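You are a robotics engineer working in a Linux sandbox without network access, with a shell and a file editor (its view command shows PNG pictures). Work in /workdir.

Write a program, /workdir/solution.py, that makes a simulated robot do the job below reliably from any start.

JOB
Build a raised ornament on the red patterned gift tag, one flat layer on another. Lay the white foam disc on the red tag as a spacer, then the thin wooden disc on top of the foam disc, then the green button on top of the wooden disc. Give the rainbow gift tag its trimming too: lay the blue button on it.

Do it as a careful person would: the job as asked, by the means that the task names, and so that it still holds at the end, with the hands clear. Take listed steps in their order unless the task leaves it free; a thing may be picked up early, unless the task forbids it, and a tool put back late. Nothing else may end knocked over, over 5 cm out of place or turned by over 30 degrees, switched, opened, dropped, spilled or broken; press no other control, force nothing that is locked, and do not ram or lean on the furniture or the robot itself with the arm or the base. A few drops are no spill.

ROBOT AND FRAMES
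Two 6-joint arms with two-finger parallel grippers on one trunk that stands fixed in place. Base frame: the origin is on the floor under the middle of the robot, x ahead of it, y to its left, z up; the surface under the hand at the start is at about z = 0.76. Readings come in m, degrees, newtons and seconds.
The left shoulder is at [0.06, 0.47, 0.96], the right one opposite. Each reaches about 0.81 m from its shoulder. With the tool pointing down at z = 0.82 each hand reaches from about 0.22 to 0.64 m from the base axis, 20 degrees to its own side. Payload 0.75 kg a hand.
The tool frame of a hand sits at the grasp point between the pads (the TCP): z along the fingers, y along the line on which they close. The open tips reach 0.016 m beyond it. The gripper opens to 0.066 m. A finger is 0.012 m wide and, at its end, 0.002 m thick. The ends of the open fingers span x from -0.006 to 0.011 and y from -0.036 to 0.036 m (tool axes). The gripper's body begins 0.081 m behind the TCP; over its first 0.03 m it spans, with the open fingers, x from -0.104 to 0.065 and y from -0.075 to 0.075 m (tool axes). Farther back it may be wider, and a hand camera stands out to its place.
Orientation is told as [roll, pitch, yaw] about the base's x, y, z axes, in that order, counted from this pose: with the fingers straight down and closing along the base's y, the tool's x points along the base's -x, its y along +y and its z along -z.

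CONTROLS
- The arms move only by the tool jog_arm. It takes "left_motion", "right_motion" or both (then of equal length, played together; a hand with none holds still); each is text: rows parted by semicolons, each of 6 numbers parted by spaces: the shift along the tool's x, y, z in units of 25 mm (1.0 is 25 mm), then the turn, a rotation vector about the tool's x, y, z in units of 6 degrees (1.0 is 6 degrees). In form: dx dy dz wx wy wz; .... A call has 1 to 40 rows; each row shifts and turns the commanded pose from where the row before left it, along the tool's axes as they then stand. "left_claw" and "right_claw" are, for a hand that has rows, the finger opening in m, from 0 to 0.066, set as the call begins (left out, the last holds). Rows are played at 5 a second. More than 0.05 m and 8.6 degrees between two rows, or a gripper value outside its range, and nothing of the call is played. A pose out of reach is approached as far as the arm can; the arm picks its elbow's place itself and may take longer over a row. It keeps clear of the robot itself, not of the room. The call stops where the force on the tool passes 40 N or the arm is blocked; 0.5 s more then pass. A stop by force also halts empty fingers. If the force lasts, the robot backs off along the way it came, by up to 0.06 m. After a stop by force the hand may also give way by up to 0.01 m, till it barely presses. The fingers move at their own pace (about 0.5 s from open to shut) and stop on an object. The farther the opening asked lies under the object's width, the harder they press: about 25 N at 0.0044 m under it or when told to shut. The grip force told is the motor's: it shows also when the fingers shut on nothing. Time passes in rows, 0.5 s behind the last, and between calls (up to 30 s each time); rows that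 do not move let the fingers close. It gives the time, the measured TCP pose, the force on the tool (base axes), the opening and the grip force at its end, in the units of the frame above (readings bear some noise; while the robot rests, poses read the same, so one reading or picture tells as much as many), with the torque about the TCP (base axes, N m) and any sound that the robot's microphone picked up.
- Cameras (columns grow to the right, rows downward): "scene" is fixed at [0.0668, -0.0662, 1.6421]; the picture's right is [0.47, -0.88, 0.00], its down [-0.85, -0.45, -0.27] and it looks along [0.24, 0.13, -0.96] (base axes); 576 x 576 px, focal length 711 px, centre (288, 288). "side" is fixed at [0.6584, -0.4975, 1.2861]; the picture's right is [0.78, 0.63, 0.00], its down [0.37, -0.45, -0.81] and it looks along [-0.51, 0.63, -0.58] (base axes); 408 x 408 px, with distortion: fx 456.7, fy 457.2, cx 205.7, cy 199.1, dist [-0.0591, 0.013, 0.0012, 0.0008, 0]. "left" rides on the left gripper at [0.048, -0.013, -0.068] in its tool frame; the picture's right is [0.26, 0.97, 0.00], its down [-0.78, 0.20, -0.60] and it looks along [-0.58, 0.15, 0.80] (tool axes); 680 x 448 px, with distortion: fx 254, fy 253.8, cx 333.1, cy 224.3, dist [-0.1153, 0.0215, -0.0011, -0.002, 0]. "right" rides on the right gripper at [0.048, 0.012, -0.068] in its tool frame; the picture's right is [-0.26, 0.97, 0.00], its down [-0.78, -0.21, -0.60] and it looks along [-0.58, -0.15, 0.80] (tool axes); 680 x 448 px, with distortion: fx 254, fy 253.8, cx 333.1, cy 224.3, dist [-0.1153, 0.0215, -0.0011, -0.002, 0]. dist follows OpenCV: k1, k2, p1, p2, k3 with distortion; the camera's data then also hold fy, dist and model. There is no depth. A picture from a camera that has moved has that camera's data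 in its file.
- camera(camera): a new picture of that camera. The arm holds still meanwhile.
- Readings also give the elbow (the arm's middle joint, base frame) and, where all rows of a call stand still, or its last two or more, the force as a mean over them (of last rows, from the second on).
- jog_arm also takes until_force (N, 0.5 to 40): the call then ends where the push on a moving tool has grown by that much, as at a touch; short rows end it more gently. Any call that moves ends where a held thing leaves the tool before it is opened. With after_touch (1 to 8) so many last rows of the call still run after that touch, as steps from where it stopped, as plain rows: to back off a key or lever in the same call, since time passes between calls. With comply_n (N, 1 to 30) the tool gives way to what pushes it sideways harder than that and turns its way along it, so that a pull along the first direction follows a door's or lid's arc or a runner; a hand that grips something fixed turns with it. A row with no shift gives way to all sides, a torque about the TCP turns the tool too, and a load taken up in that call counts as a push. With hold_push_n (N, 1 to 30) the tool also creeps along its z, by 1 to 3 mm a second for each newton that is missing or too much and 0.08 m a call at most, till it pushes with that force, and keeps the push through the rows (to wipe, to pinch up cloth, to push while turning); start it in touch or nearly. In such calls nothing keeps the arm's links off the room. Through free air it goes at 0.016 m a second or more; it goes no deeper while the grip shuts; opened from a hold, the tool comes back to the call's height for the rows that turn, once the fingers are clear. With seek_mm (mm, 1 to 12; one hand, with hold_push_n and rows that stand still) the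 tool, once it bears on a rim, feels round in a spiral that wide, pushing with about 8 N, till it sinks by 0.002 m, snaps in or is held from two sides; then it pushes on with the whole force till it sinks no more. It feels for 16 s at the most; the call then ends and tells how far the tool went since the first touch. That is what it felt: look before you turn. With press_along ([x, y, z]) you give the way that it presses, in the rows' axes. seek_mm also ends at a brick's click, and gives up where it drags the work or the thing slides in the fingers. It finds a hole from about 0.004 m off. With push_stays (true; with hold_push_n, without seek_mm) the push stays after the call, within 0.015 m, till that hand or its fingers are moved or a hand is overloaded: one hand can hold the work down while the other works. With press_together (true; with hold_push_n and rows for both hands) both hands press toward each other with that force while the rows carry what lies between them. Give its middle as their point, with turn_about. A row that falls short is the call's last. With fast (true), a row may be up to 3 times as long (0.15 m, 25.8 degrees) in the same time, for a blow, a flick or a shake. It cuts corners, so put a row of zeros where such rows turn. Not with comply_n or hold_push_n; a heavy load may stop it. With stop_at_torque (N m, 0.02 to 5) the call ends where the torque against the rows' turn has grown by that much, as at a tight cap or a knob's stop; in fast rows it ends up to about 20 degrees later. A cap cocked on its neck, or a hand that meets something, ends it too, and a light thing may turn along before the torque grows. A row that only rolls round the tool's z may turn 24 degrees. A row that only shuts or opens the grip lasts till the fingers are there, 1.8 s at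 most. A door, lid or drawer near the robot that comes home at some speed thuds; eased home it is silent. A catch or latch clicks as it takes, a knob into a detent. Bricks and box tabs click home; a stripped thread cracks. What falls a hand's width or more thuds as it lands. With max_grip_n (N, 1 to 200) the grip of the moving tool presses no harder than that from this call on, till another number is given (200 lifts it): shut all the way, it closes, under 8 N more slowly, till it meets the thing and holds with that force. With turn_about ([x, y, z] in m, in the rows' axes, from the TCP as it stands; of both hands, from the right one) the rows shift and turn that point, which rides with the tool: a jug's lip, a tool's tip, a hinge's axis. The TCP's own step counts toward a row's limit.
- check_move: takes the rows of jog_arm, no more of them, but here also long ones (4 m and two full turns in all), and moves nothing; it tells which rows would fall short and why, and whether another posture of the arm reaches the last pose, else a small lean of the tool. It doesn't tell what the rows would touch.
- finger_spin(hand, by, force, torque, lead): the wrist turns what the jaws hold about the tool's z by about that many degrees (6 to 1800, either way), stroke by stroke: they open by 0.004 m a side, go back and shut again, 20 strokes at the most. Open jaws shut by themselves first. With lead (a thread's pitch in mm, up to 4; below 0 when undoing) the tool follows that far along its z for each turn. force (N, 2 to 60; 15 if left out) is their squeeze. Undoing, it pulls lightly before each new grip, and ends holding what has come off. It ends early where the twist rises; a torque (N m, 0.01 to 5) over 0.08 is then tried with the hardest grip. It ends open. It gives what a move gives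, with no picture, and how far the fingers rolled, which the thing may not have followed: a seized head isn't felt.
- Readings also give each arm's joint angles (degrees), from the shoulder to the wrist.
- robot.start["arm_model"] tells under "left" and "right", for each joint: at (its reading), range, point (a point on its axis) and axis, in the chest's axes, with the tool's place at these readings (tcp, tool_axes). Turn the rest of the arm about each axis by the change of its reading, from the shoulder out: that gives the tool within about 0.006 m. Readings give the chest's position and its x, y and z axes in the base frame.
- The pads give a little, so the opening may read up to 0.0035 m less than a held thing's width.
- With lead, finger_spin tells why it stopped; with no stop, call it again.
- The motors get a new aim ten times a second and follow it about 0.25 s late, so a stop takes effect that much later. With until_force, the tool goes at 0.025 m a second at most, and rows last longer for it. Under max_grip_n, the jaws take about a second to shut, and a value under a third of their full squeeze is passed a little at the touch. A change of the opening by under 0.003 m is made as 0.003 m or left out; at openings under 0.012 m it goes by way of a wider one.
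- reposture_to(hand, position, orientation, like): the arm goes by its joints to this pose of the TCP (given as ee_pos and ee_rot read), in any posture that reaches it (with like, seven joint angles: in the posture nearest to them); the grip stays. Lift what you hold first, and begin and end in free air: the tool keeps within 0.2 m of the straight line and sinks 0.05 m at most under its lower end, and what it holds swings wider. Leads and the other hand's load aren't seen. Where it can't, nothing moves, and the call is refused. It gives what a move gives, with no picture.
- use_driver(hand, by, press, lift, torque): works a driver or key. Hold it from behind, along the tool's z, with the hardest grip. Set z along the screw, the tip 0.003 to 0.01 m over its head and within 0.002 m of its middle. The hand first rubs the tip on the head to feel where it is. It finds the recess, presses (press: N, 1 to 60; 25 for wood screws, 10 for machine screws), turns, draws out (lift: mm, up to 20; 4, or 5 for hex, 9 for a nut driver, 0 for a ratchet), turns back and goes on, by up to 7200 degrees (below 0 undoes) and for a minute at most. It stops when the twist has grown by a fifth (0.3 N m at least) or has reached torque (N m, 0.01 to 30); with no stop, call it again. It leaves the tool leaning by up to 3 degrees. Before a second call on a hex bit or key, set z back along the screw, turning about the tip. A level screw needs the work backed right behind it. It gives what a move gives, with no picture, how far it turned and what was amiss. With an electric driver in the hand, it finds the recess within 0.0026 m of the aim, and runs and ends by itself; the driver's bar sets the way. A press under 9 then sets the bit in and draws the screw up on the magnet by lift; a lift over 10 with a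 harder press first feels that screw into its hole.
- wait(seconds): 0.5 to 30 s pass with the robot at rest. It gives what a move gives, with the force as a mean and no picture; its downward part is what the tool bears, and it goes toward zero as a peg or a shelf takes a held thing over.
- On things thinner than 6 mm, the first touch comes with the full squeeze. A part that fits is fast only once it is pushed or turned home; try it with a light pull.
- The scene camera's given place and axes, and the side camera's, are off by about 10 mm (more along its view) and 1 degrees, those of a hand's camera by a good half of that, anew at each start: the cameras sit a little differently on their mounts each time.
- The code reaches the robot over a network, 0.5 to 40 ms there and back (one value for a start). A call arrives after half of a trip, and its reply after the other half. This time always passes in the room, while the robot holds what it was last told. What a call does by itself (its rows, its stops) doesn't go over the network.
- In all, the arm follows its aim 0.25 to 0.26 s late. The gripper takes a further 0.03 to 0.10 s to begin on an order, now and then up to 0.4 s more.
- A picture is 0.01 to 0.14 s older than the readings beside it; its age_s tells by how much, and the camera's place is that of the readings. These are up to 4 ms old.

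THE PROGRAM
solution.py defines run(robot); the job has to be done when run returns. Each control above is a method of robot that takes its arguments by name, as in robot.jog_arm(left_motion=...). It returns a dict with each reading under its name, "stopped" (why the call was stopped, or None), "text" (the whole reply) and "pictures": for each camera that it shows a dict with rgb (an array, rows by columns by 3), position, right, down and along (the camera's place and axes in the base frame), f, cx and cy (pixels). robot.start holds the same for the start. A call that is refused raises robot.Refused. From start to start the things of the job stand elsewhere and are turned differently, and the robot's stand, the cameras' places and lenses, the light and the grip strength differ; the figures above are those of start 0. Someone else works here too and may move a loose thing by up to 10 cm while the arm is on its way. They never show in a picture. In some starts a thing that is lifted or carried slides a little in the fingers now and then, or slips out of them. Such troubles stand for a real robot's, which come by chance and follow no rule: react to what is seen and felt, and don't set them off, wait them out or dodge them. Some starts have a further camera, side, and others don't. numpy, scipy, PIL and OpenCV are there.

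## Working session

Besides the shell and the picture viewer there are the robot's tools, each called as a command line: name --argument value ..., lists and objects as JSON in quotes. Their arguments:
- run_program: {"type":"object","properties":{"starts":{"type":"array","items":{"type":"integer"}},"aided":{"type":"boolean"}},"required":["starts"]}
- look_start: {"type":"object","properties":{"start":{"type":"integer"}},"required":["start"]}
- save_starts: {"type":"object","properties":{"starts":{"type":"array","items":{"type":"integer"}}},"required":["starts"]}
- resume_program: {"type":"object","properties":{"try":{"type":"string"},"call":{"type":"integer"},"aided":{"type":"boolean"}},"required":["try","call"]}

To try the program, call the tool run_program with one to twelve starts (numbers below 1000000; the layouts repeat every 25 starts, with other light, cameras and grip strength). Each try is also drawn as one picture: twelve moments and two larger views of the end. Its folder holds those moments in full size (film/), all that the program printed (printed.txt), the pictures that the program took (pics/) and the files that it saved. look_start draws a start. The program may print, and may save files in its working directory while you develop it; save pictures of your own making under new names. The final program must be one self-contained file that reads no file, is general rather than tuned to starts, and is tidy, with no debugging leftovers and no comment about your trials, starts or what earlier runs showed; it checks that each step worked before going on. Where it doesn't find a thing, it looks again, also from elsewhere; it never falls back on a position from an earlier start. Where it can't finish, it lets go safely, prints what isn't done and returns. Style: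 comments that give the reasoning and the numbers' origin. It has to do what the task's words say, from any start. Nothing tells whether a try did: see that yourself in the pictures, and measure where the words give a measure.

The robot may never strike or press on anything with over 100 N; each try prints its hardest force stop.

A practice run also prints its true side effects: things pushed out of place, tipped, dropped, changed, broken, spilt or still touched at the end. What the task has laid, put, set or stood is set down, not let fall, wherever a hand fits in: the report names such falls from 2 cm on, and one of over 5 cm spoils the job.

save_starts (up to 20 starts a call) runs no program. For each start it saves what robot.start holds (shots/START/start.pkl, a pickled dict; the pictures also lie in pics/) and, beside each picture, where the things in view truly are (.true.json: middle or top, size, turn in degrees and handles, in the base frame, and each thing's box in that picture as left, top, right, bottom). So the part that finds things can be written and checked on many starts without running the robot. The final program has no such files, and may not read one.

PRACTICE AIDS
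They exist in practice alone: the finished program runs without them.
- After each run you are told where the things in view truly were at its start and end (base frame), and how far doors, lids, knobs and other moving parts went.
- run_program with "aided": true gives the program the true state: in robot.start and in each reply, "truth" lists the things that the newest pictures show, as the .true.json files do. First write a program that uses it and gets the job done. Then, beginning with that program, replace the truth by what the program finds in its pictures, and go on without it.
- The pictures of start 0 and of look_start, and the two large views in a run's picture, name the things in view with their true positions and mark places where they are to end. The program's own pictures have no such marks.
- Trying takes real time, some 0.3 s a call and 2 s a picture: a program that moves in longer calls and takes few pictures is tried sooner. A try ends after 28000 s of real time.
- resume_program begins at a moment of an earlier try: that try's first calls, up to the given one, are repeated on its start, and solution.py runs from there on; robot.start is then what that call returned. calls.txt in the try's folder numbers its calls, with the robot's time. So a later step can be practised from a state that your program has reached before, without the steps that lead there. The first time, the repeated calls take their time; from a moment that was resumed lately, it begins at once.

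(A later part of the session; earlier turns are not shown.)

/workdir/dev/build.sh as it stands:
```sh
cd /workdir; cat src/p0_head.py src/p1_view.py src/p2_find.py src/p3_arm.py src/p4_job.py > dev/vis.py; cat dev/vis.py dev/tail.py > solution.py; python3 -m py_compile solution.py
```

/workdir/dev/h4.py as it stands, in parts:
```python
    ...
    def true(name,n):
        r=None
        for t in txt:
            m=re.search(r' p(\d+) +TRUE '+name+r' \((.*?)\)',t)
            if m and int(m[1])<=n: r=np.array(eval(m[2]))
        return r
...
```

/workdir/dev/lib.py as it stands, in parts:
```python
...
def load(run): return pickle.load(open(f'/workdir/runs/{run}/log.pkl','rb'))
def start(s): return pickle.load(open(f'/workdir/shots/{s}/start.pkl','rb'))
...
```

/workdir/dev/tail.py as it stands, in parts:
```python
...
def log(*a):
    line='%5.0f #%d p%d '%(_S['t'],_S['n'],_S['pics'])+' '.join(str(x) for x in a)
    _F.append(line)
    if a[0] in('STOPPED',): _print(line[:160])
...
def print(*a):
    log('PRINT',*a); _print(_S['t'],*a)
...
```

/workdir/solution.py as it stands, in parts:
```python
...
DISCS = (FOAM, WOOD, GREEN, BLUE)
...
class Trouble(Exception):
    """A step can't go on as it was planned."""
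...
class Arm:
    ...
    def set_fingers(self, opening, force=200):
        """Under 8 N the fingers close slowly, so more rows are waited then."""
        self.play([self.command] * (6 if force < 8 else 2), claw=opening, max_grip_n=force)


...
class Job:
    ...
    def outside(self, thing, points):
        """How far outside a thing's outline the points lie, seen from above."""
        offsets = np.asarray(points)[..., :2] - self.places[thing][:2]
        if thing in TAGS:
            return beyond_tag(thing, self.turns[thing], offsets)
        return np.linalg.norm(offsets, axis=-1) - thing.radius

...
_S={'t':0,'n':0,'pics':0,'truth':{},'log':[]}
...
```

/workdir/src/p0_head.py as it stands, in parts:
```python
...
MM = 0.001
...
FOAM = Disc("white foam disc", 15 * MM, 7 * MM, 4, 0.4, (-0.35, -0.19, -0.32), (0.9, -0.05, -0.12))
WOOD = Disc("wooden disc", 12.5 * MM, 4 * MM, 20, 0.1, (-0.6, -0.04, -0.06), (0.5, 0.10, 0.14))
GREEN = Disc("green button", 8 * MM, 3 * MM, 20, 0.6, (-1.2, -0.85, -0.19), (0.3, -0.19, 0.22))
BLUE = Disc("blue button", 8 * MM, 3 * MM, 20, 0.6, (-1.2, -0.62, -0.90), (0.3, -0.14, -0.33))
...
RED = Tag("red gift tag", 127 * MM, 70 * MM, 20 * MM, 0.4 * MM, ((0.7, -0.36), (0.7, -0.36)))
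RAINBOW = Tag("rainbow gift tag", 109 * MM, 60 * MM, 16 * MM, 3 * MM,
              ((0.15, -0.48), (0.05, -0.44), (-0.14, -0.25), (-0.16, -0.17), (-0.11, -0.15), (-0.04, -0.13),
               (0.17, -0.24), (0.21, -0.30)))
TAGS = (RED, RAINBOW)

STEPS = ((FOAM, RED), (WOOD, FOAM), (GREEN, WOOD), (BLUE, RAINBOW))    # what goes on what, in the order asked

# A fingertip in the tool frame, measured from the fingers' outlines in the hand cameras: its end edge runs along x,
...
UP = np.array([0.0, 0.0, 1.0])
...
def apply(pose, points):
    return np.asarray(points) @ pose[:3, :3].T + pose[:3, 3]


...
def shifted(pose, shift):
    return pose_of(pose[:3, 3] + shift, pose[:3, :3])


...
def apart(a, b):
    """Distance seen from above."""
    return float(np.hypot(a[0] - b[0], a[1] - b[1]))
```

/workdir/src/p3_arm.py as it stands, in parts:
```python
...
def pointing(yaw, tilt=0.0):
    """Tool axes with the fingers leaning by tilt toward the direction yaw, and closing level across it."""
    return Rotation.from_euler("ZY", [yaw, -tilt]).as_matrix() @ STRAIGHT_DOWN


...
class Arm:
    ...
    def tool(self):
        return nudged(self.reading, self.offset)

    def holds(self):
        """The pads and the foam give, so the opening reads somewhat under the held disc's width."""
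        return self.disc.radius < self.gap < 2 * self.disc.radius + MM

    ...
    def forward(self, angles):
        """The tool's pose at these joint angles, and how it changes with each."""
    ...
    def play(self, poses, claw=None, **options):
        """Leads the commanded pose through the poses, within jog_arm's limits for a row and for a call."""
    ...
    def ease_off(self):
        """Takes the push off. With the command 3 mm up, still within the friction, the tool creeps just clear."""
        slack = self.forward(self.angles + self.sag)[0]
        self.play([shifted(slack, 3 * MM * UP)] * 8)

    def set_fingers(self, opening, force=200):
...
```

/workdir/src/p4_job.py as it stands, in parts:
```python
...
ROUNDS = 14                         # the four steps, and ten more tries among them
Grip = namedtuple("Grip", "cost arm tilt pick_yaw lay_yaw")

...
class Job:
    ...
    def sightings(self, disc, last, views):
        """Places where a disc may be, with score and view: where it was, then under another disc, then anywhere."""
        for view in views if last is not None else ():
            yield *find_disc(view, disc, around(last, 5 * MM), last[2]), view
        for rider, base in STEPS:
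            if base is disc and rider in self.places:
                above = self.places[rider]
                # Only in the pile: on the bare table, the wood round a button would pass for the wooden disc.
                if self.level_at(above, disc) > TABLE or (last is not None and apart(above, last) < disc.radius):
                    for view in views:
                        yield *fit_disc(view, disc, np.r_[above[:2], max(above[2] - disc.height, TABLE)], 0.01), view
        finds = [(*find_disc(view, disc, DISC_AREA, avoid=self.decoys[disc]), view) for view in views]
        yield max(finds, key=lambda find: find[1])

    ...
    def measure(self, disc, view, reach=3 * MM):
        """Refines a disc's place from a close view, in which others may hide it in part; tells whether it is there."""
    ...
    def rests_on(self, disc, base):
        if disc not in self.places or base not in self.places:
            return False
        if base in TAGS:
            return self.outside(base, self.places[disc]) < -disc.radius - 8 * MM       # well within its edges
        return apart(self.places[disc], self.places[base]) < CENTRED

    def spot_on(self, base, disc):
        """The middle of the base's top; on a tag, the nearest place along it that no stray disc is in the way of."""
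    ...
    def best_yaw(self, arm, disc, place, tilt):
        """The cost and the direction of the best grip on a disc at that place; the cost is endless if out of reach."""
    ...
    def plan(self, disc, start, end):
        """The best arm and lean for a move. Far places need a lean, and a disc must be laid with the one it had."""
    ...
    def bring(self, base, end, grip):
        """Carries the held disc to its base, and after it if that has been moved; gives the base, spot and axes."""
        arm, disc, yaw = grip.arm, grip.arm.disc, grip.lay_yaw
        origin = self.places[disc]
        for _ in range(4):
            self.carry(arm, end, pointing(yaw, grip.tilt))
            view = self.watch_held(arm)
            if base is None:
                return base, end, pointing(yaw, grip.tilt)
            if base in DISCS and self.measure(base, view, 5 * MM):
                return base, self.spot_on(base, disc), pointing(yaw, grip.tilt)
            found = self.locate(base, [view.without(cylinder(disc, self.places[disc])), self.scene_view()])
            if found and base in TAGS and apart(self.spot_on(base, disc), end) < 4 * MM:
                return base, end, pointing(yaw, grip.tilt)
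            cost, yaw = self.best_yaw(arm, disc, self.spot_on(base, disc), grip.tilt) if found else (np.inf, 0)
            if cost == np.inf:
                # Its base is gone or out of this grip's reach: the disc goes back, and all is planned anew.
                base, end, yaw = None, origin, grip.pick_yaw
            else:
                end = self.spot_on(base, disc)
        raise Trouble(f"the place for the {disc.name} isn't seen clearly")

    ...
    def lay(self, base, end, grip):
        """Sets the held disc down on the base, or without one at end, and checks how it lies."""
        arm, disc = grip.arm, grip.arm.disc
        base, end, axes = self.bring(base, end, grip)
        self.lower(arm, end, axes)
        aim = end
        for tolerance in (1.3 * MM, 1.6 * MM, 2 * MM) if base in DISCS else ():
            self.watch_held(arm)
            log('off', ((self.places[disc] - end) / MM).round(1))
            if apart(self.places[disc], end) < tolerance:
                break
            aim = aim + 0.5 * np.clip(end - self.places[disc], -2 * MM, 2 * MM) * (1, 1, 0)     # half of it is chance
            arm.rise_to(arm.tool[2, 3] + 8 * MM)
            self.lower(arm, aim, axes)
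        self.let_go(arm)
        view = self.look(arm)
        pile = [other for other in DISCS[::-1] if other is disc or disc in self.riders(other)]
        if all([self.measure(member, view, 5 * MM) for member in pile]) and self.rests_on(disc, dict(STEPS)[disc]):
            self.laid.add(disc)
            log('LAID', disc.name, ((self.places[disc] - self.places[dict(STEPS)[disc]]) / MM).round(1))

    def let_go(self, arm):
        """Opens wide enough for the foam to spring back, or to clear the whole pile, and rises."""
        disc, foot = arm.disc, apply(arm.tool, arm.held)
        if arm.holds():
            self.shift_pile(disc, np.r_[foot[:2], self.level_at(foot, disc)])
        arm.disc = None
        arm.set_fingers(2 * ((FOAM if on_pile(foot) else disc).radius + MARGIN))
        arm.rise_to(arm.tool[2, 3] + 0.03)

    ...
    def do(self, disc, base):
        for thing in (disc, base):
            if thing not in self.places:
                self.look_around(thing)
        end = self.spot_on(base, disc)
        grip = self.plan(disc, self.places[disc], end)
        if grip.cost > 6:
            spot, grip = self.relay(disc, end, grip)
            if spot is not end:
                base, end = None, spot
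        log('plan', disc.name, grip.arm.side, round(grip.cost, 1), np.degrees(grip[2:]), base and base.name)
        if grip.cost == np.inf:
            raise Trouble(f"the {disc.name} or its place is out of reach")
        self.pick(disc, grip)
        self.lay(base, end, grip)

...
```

```bash
cd /workdir; cp -r src src_v2; python3 - <<'E'
import re
def sub(path,a,b):
    s=open(path).read(); assert s.count(a)==1,(path,a,s.count(a)); open(path,'w').write(s.replace(a,b))
sub('src/p3_arm.py','''        """Takes the push off. With the command 3 mm up, still within the friction, the tool creeps just clear."""
        slack = self.forward(self.angles + self.sag)[0]
        self.play([shifted(slack, 3 * MM * UP)] * 8)
''','''        """Takes the push off: the command rises in steps through the friction's play, till the tool creeps clear."""
        slack, height = self.forward(self.angles + self.sag)[0], self.tool[2, 3]
        for lift in np.array([-4, -1, 1.5, 4]) * MM:
            self.play([shifted(slack, lift * UP)] * 4)
            if self.tool[2, 3] > height + 0.25 * MM:
                break
''')
sub('src/p4_job.py','''            if found and base in TAGS and apart(self.spot_on(base, disc), end) < 4 * MM:
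                return base, end, pointing(yaw, grip.tilt)
            cost, yaw = self.best_yaw(arm, disc, self.spot_on(base, disc), grip.tilt) if found else (np.inf, 0)
            if cost == np.inf:
                # Its base is gone or out of this grip's reach: the disc goes back, and all is planned anew.
''','''            if found and base in TAGS and apart(self.spot_on(base, disc), end) < 4 * MM:
                return base, end, pointing(yaw, grip.tilt)
            ready = found and (base in TAGS or self.rests_on(base, BASES[base]))
            cost, yaw = self.best_yaw(arm, disc, self.spot_on(base, disc), grip.tilt) if ready else (np.inf, 0)
            if cost > AWKWARD:
                # The base is gone, off its own place or out of this grip's reach: the disc goes back for a new plan.
''')
sub('src/p4_job.py','''        if all([self.measure(member, view, 5 * MM) for member in pile]) and self.rests_on(disc, dict(STEPS)[disc]):
            self.laid.add(disc)
            log('LAID', disc.name, ((self.places[disc] - self.places[dict(STEPS)[disc]]) / MM).round(1))
''','''        if all([self.measure(member, view, 5 * MM) for member in pile]) and self.rests_on(disc, BASES[disc]):
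            self.laid.add(disc)
            log('LAID', disc.name, ((self.places[disc] - self.places[BASES[disc]]) / MM).round(1))
''')
sub('src/p4_job.py','if grip.cost > 6:','if grip.cost > AWKWARD:')
sub('src/p4_job.py','''Grip = namedtuple(''','''AWKWARD = 6                         # the cost of a grip that leans by 28 degrees, or has no room for a finger
Grip = namedtuple(''')
sub('src/p4_job.py','''                    if arm.holds():
                        foot = apply(arm.tool, arm.held)
''','''                    if arm.gap > 2 * MM:                    # shut on nothing, the fingers read under 1 mm
                        foot = apply(arm.tool, arm.held)
''')
sub('src/p0_head.py','''STEPS = ((FOAM, RED), (WOOD, FOAM), (GREEN, WOOD), (BLUE, RAINBOW))    # what goes on what, in the order asked
''','''BASES = {FOAM: RED, WOOD: FOAM, GREEN: WOOD, BLUE: RAINBOW}     # what goes on what, in the order asked
''')
s=open('src/p4_job.py').read().replace('in STEPS','in BASES.items()'); open('src/p4_job.py','w').write(s)
E
grep -n STEPS src/*.py dev/*.py | head
python3 -c "
import numpy as np
for t in range(0,33,4): print(t, round(t/10+(np.radians(t)/0.35)**4,2))"
grep -h "plan\|LAID\|PRINT\|off\|TRUE" runs/013_start7/log.txt runs/013_start19/log.txt | cut -c1-120 | grep -v "^    [0-9] " | head -70
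```

```text
dev/g1.py:13:    for d,b in STEPS:
dev/vis.py:40:STEPS = ((FOAM, RED), (WOOD, FOAM), (GREEN, WOOD), (BLUE, RAINBOW))    # what goes on what, in the order asked
dev/vis.py:814:        for rider, base in STEPS:
dev/vis.py:866:        for disc, base in STEPS:
dev/vis.py:1103:        if all([self.measure(member, view, 5 * MM) for member in pile]) and self.rests_on(disc, dict(STEPS)[disc]):
dev/vis.py:1105:            log('LAID', disc.name, ((self.places[disc] - self.places[dict(STEPS)[disc]]) / MM).round(1))
dev/vis.py:1144:        return [(disc, base) for disc, base in STEPS if disc not in self.laid]
0 0.0
4 0.4
8 0.83
12 1.33
16 2.01
20 2.99
24 4.45
28 6.6
32 9.68
   39 #20 p8 plan white foam disc right 0.0 [ 0.     57.1623 44.8204] red gift tag
   91 #46 p12    TRUE foam (0.368, -0.167, 0.782) 1 141.0
  107 #60 p14    TRUE foam (0.363, -0.168, 0.764) 0 142.0
  107 #60 p14 LAID white foam disc [-0.8 -1.2  0.4]
  113 #63 p15 plan wooden disc right 0.0 [ 0.     48.9338 44.7831] white foam disc
  137 #78 p18    TRUE wood (0.365, -0.169, 0.781) 0 112.0
  143 #85 p19    TRUE wood (0.361, -0.169, 0.77) 0 112.0
  143 #85 p19 off [-2.1 -0.9  0.5]
  152 #93 p20    TRUE wood (0.363, -0.17, 0.77) 1 112.0
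  152 #93 p20 off [ 0.  -1.8  0.6]
  160 #101 p21    TRUE wood (0.362, -0.167, 0.769) 1 112.0
  160 #101 p21 off [-1.   1.1  0. ]
  163 #104 p22    TRUE wood (0.362, -0.167, 0.769) 0 112.0
  163 #104 p22 LAID wooden disc [-1.   1.6  7. ]
  169 #107 p23 plan green button right 0.1 [ 0.     27.5119 44.9808] wooden disc
  195 #125 p26    TRUE green (0.361, -0.166, 0.787) 0 59.0
  203 #133 p27    TRUE green (0.36, -0.168, 0.773) 0 58.0
  203 #133 p27 off [-1.6 -0.9  0.1]
  214 #143 p28    TRUE green (0.361, -0.168, 0.774) 0 59.0
  214 #143 p28 off [-0.5 -1.1  1.2]
  217 #146 p29    TRUE green (0.361, -0.169, 0.773) 0 59.0
  217 #146 p29 LAID green button [-0.7 -1.6  4. ]
  223 #149 p30 plan blue button right 1.3 [12.     49.9262 59.3359] rainbow gift tag
  255 #169 p33    TRUE blue (0.364, 0.044, 0.776) 1 -108.0
  274 #185 p35    TRUE blue (0.366, 0.045, 0.764) 0 -109.0
  274 #185 p35    TRUE rainbow (0.367, 0.044, 0.761) 0 -46.0
  274 #185 p35 LAID blue button [-1.3 -1.2  3. ]
   39 #20 p8 plan white foam disc right 0.0 [ 0.     40.2948 61.737 ] red gift tag
   76 #35 p11    TRUE foam (0.32, 0.004, 0.781) 1 38.0
   94 #51 p13    TRUE foam (0.319, 0.005, 0.764) 0 38.0
   94 #51 p13 LAID white foam disc [-0.6 -2.   0.4]
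  102 #54 p14 plan wooden disc right 0.0 [ 0.     46.174  61.6896] white foam disc
  128 #70 p17    TRUE wood (0.32, 0.004, 0.784) 0 49.0
  135 #77 p18    TRUE foam (0.318, 0.006, 0.764) 0 38.0
  135 #77 p18    TRUE wood (0.319, 0.004, 0.769) 0 49.0
  135 #77 p18 off [-0.  -1.4 -1.2]
  151 #90 p19 off [ 0.3 -1.  -0.9]
  156 #94 p20 LAID wooden disc [ 0.6 -1.3  7. ]
  164 #97 p21 plan green button left 1.5 [ 12.     -44.2055 -60.902 ] wooden disc
  195 #116 p24    TRUE green (0.322, 0.001, 0.786) 2 -104.0
  203 #124 p25    TRUE green (0.317, 0.007, 0.775) 1 -104.0
  203 #124 p25 off [-1.3  1.5  0.8]
  220 #136 p26    TRUE green (0.317, 0.007, 0.774) 1 -104.0
  220 #136 p26 off [-1.4  1.5  0.2]
  228 #144 p27    TRUE green (0.32, 0.006, 0.774) 1 -104.0
  228 #144 p27 off [ 1.9  0.7 -0.1]
  245 #159 p28    TRUE green (0.318, 0.005, 0.773) 0 -104.0
  245 #159 p28 LAID green button [-0.3  0.6  4. ]
  253 #162 p29 plan blue button left 0.1 [  0.     -47.1013 -34.4319] rainbow gift tag
  305 #195 p34    TRUE blue (0.454, 0.197, 0.78) 0 -21.0
  318 #207 p36    TRUE blue (0.453, 0.197, 0.764) 0 -21.0
  318 #207 p36 LAID blue button [-3.2  0.1  3. ]
```

```bash
cd /workdir; ls shots | head -60 | tr '\n' ' '; ls shots/0 shots/0/pics; python3 - <<'E'
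import json,glob
for s in range(25):
    f=glob.glob(f'shots/{s}/pics/*scene*.true.json')
    if not f: print(s,'none'); continue
    t=json.load(open(f[0])); t=t if isinstance(t,list) else t['things']
    d={x['name']:x['centre'][:2] for x in t}
    print(s,*[d.get(k) for k in ("red gift tag","rainbow gift tag","spare dauber foam","wooden disc","green button","blue button")])
E
```

```text
0 1 10 11 12 13 14 15 16 17 18 19 2 20 21 22 23 24 25 26 27 28 29 3 30 31 32 33 34 35 36 37 38 39 4 5 6 7 8 9 shots/0:
pics
start.pkl

shots/0/pics:
000_left.json
000_left.png
000_left.true.json
000_right.json
000_right.png
000_right.true.json
000_scene.json
000_scene.png
000_scene.true.json
000_side.json
000_side.png
000_side.true.json
0 [0.298, -0.08] [0.324, 0.184] [0.439, 0.065] [0.374, 0.045] [0.443, -0.172] [0.458, 0.105]
1 [0.388, -0.039] [0.307, 0.16] [0.347, -0.129] [0.454, 0.029] [0.374, -0.167] [0.408, 0.135]
2 [0.383, 0.026] [0.333, 0.198] [0.415, -0.086] [0.504, 0.07] [0.466, -0.135] [0.488, 0.133]
3 [0.345, -0.067] [0.344, 0.088] [0.449, -0.176] [0.43, -0.091] [0.38, -0.211] [0.503, 0.142]
4 [0.392, -0.167] [0.344, 0.072] [0.489, -0.035] [0.398, -0.088] [0.511, -0.166] [0.422, 0.072]
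5 [0.356, -0.099] [0.31, 0.173] [0.449, -0.116] [0.437, 0.051] [0.342, -0.212] [0.42, 0.201]
6 [0.293, -0.106] [0.261, 0.038] [0.402, -0.031] [0.391, -0.164] [0.372, -0.202] [0.41, 0.03]
7 [0.364, -0.166] [0.366, 0.045] [0.336, -0.043] [0.406, -0.073] [0.447, -0.198] [0.422, -0.041]
8 [0.341, -0.019] [0.314, 0.12] [0.449, -0.046] [0.455, -0.002] [0.467, -0.132] [0.451, 0.172]
9 [0.28, -0.07] [0.286, 0.106] [0.404, -0.002] [0.462, 0.026] [0.429, -0.122] [0.429, 0.182]
10 [0.326, -0.063] [0.398, 0.12] [0.428, -0.001] [0.459, -0.1] [0.407, -0.181] [0.397, 0.2]
11 [0.292, -0.079] [0.252, 0.03] [0.46, -0.063] [0.39, 0.0] [0.397, -0.219] [0.434, 0.031]
12 [0.255, 0.001] [0.435, 0.11] [0.448, -0.114] [0.455, -0.01] [0.35, -0.147] [0.35, 0.041]
13 [0.418, -0.031] [0.485, 0.171] [0.511, -0.174] [0.455, 0.077] [0.551, -0.209] [0.424, 0.067]
14 [0.376, -0.007] [0.404, 0.162] [0.428, -0.082] [0.47, -0.004] [0.408, -0.166] [0.477, 0.08]
15 [0.38, -0.02] [0.364, 0.083] [0.339, -0.08] [0.465, 0.054] [0.368, -0.121] [0.391, 0.155]
16 [0.25, 0.02] [0.358, 0.123] [0.393, -0.097] [0.46, 0.055] [0.331, -0.094] [0.423, 0.209]
17 [0.333, -0.112] [0.328, 0.072] [0.443, -0.056] [0.433, -0.17] [0.381, -0.207] [0.443, 0.098]
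18 [0.335, -0.14] [0.363, 0.135] [0.464, -0.089] [0.371, -0.036] [0.404, -0.046] [0.404, 0.031]
19 [0.318, 0.008] [0.457, 0.197] [0.442, -0.15] [0.441, -0.077] [0.497, 0.044] [0.444, 0.056]
20 [0.337, -0.095] [0.295, 0.124] [0.463, 0.048] [0.465, 0.158] [0.435, -0.108] [0.389, 0.166]
21 [0.298, 0.036] [0.394, 0.178] [0.426, -0.068] [0.429, 0.101] [0.463, -0.134] [0.393, 0.243]
22 [0.416, -0.043] [0.312, 0.126] [0.447, -0.126] [0.503, 0.049] [0.5, -0.073] [0.497, 0.195]
23 [0.369, -0.123] [0.45, 0.235] [0.501, -0.118] [0.417, -0.033] [0.482, -0.214] [0.396, 0.116]
24 [0.314, -0.071] [0.346, 0.198] [0.451, -0.097] [0.423, -0.037] [0.39, -0.071] [0.459, 0.192]
```

```bash
cd /workdir; cat > dev/faults.py <<'E'


# ======== dev faults (aided only)
_RED={14:(0.376,-0.007),15:(0.38,-0.02),16:(0.25,0.02),17:(0.333,-0.112),18:(0.335,-0.14),20:(0.337,-0.095),21:(0.298,0.036),22:(0.416,-0.043),23:(0.369,-0.123),24:(0.314,-0.071)}
_done=set()
def _once(*k):
    if k in _done: return False
    _done.add(k); log('FAULT',*[getattr(x,'name',x) for x in k]); return True
def _layout(robot):
    tr=robot.start['truth']; tr=tr if isinstance(tr,list) else tr['things']
    c=[t['centre'] for t in tr if t['name']=='red gift tag']
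    if not c: return None
    for k,v in _RED.items():
        if apart(v,c[0])<0.002: return k
def _drop(job,arm,at,axes):
    _carry(job,arm,at,axes)
    arm.set_fingers(2*arm.disc.radius+0.008); arm.set_fingers(0)
    raise Trouble('injected slip')
_carry=Job.carry
def _c(s,arm,end,axes):
    L=_S['L'];d=arm.disc;start=apply(arm.tool,arm.held)
    u=(start-end)*(1,1,0);u/=np.linalg.norm(u)+1e-9
    if L==14 and d is not FOAM and _once('drop',d): _drop(s,arm,{WOOD:(start+end)/2,GREEN:end+0.024*u,BLUE:start}[d],axes)
    if L==21 and d is WOOD and _once('drop',d): _drop(s,arm,end+0.017*u,axes)
    if L==22 and d is GREEN and _once('drop',d): _drop(s,arm,end+0.015*u,axes)
    if L==23 and d is not GREEN and _once('drop',d):
        tag=RAINBOW if d is BLUE else RED
        way=np.linspace(end,start,200); e=way[np.argmin(abs(s.outside(tag,way)-0.001))]
        _drop(s,arm,np.r_[e[:2],end[2]],axes)
    if L==24 and d in(WOOD,GREEN) and _once('drop',d): _drop(s,arm,end+0.008*u,axes)
    _carry(s,arm,end,axes)
Job.carry=_c
_do=Job.do
def _d(s,disc,base):
    L=_S['L']
    if L==15 and disc is not GREEN and _once('basemoved',disc):
        sh=np.array([-0.04,-0.05,0]) if disc is not BLUE else np.array([0.03,0.06,0])
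        for t in ([RED] if disc is FOAM else [RED,FOAM] if disc is WOOD else [RAINBOW]): s.places[t]=s.places[t]+sh
    if L==16 and _once('discmoved',disc): s.places[disc]=s.places[disc]+{FOAM:[0.02,-0.05,0],WOOD:[-0.02,-0.06,0],GREEN:[0.012,-0.012,0],BLUE:[0.0,0.02,0]}[disc]
    if L==17 and disc in(WOOD,BLUE) and _once('notfound',disc):
        s.places.pop(disc)
        if disc is BLUE: s.places.pop(base)
    _do(s,disc,base)
Job.do=_d
_plan=Job.plan
def _p(s,disc,start,end):
    g=_plan(s,disc,start,end)
    if _S['L']==18 and disc in(FOAM,BLUE) and _once('relay',disc): return g._replace(cost=20)
    return g
Job.plan=_p
_bring=Job.bring
def _b(s,base,end,grip):
    b,e,a=_bring(s,base,end,grip)
    if _S['L']==20 and base in DISCS and _once('offcentre',grip.arm.disc): e=e+[0.005,-0.005,0]
    return b,e,a
Job.bring=_b
_run2=run
def run(robot):
    _S['L']=_layout(robot); log('layout',_S['L'])
    _run2(robot)
E
sh dev/build.sh; cat dev/faults.py >> solution.py; python3 -m py_compile solution.py && echo ok
```

```text
ok
```

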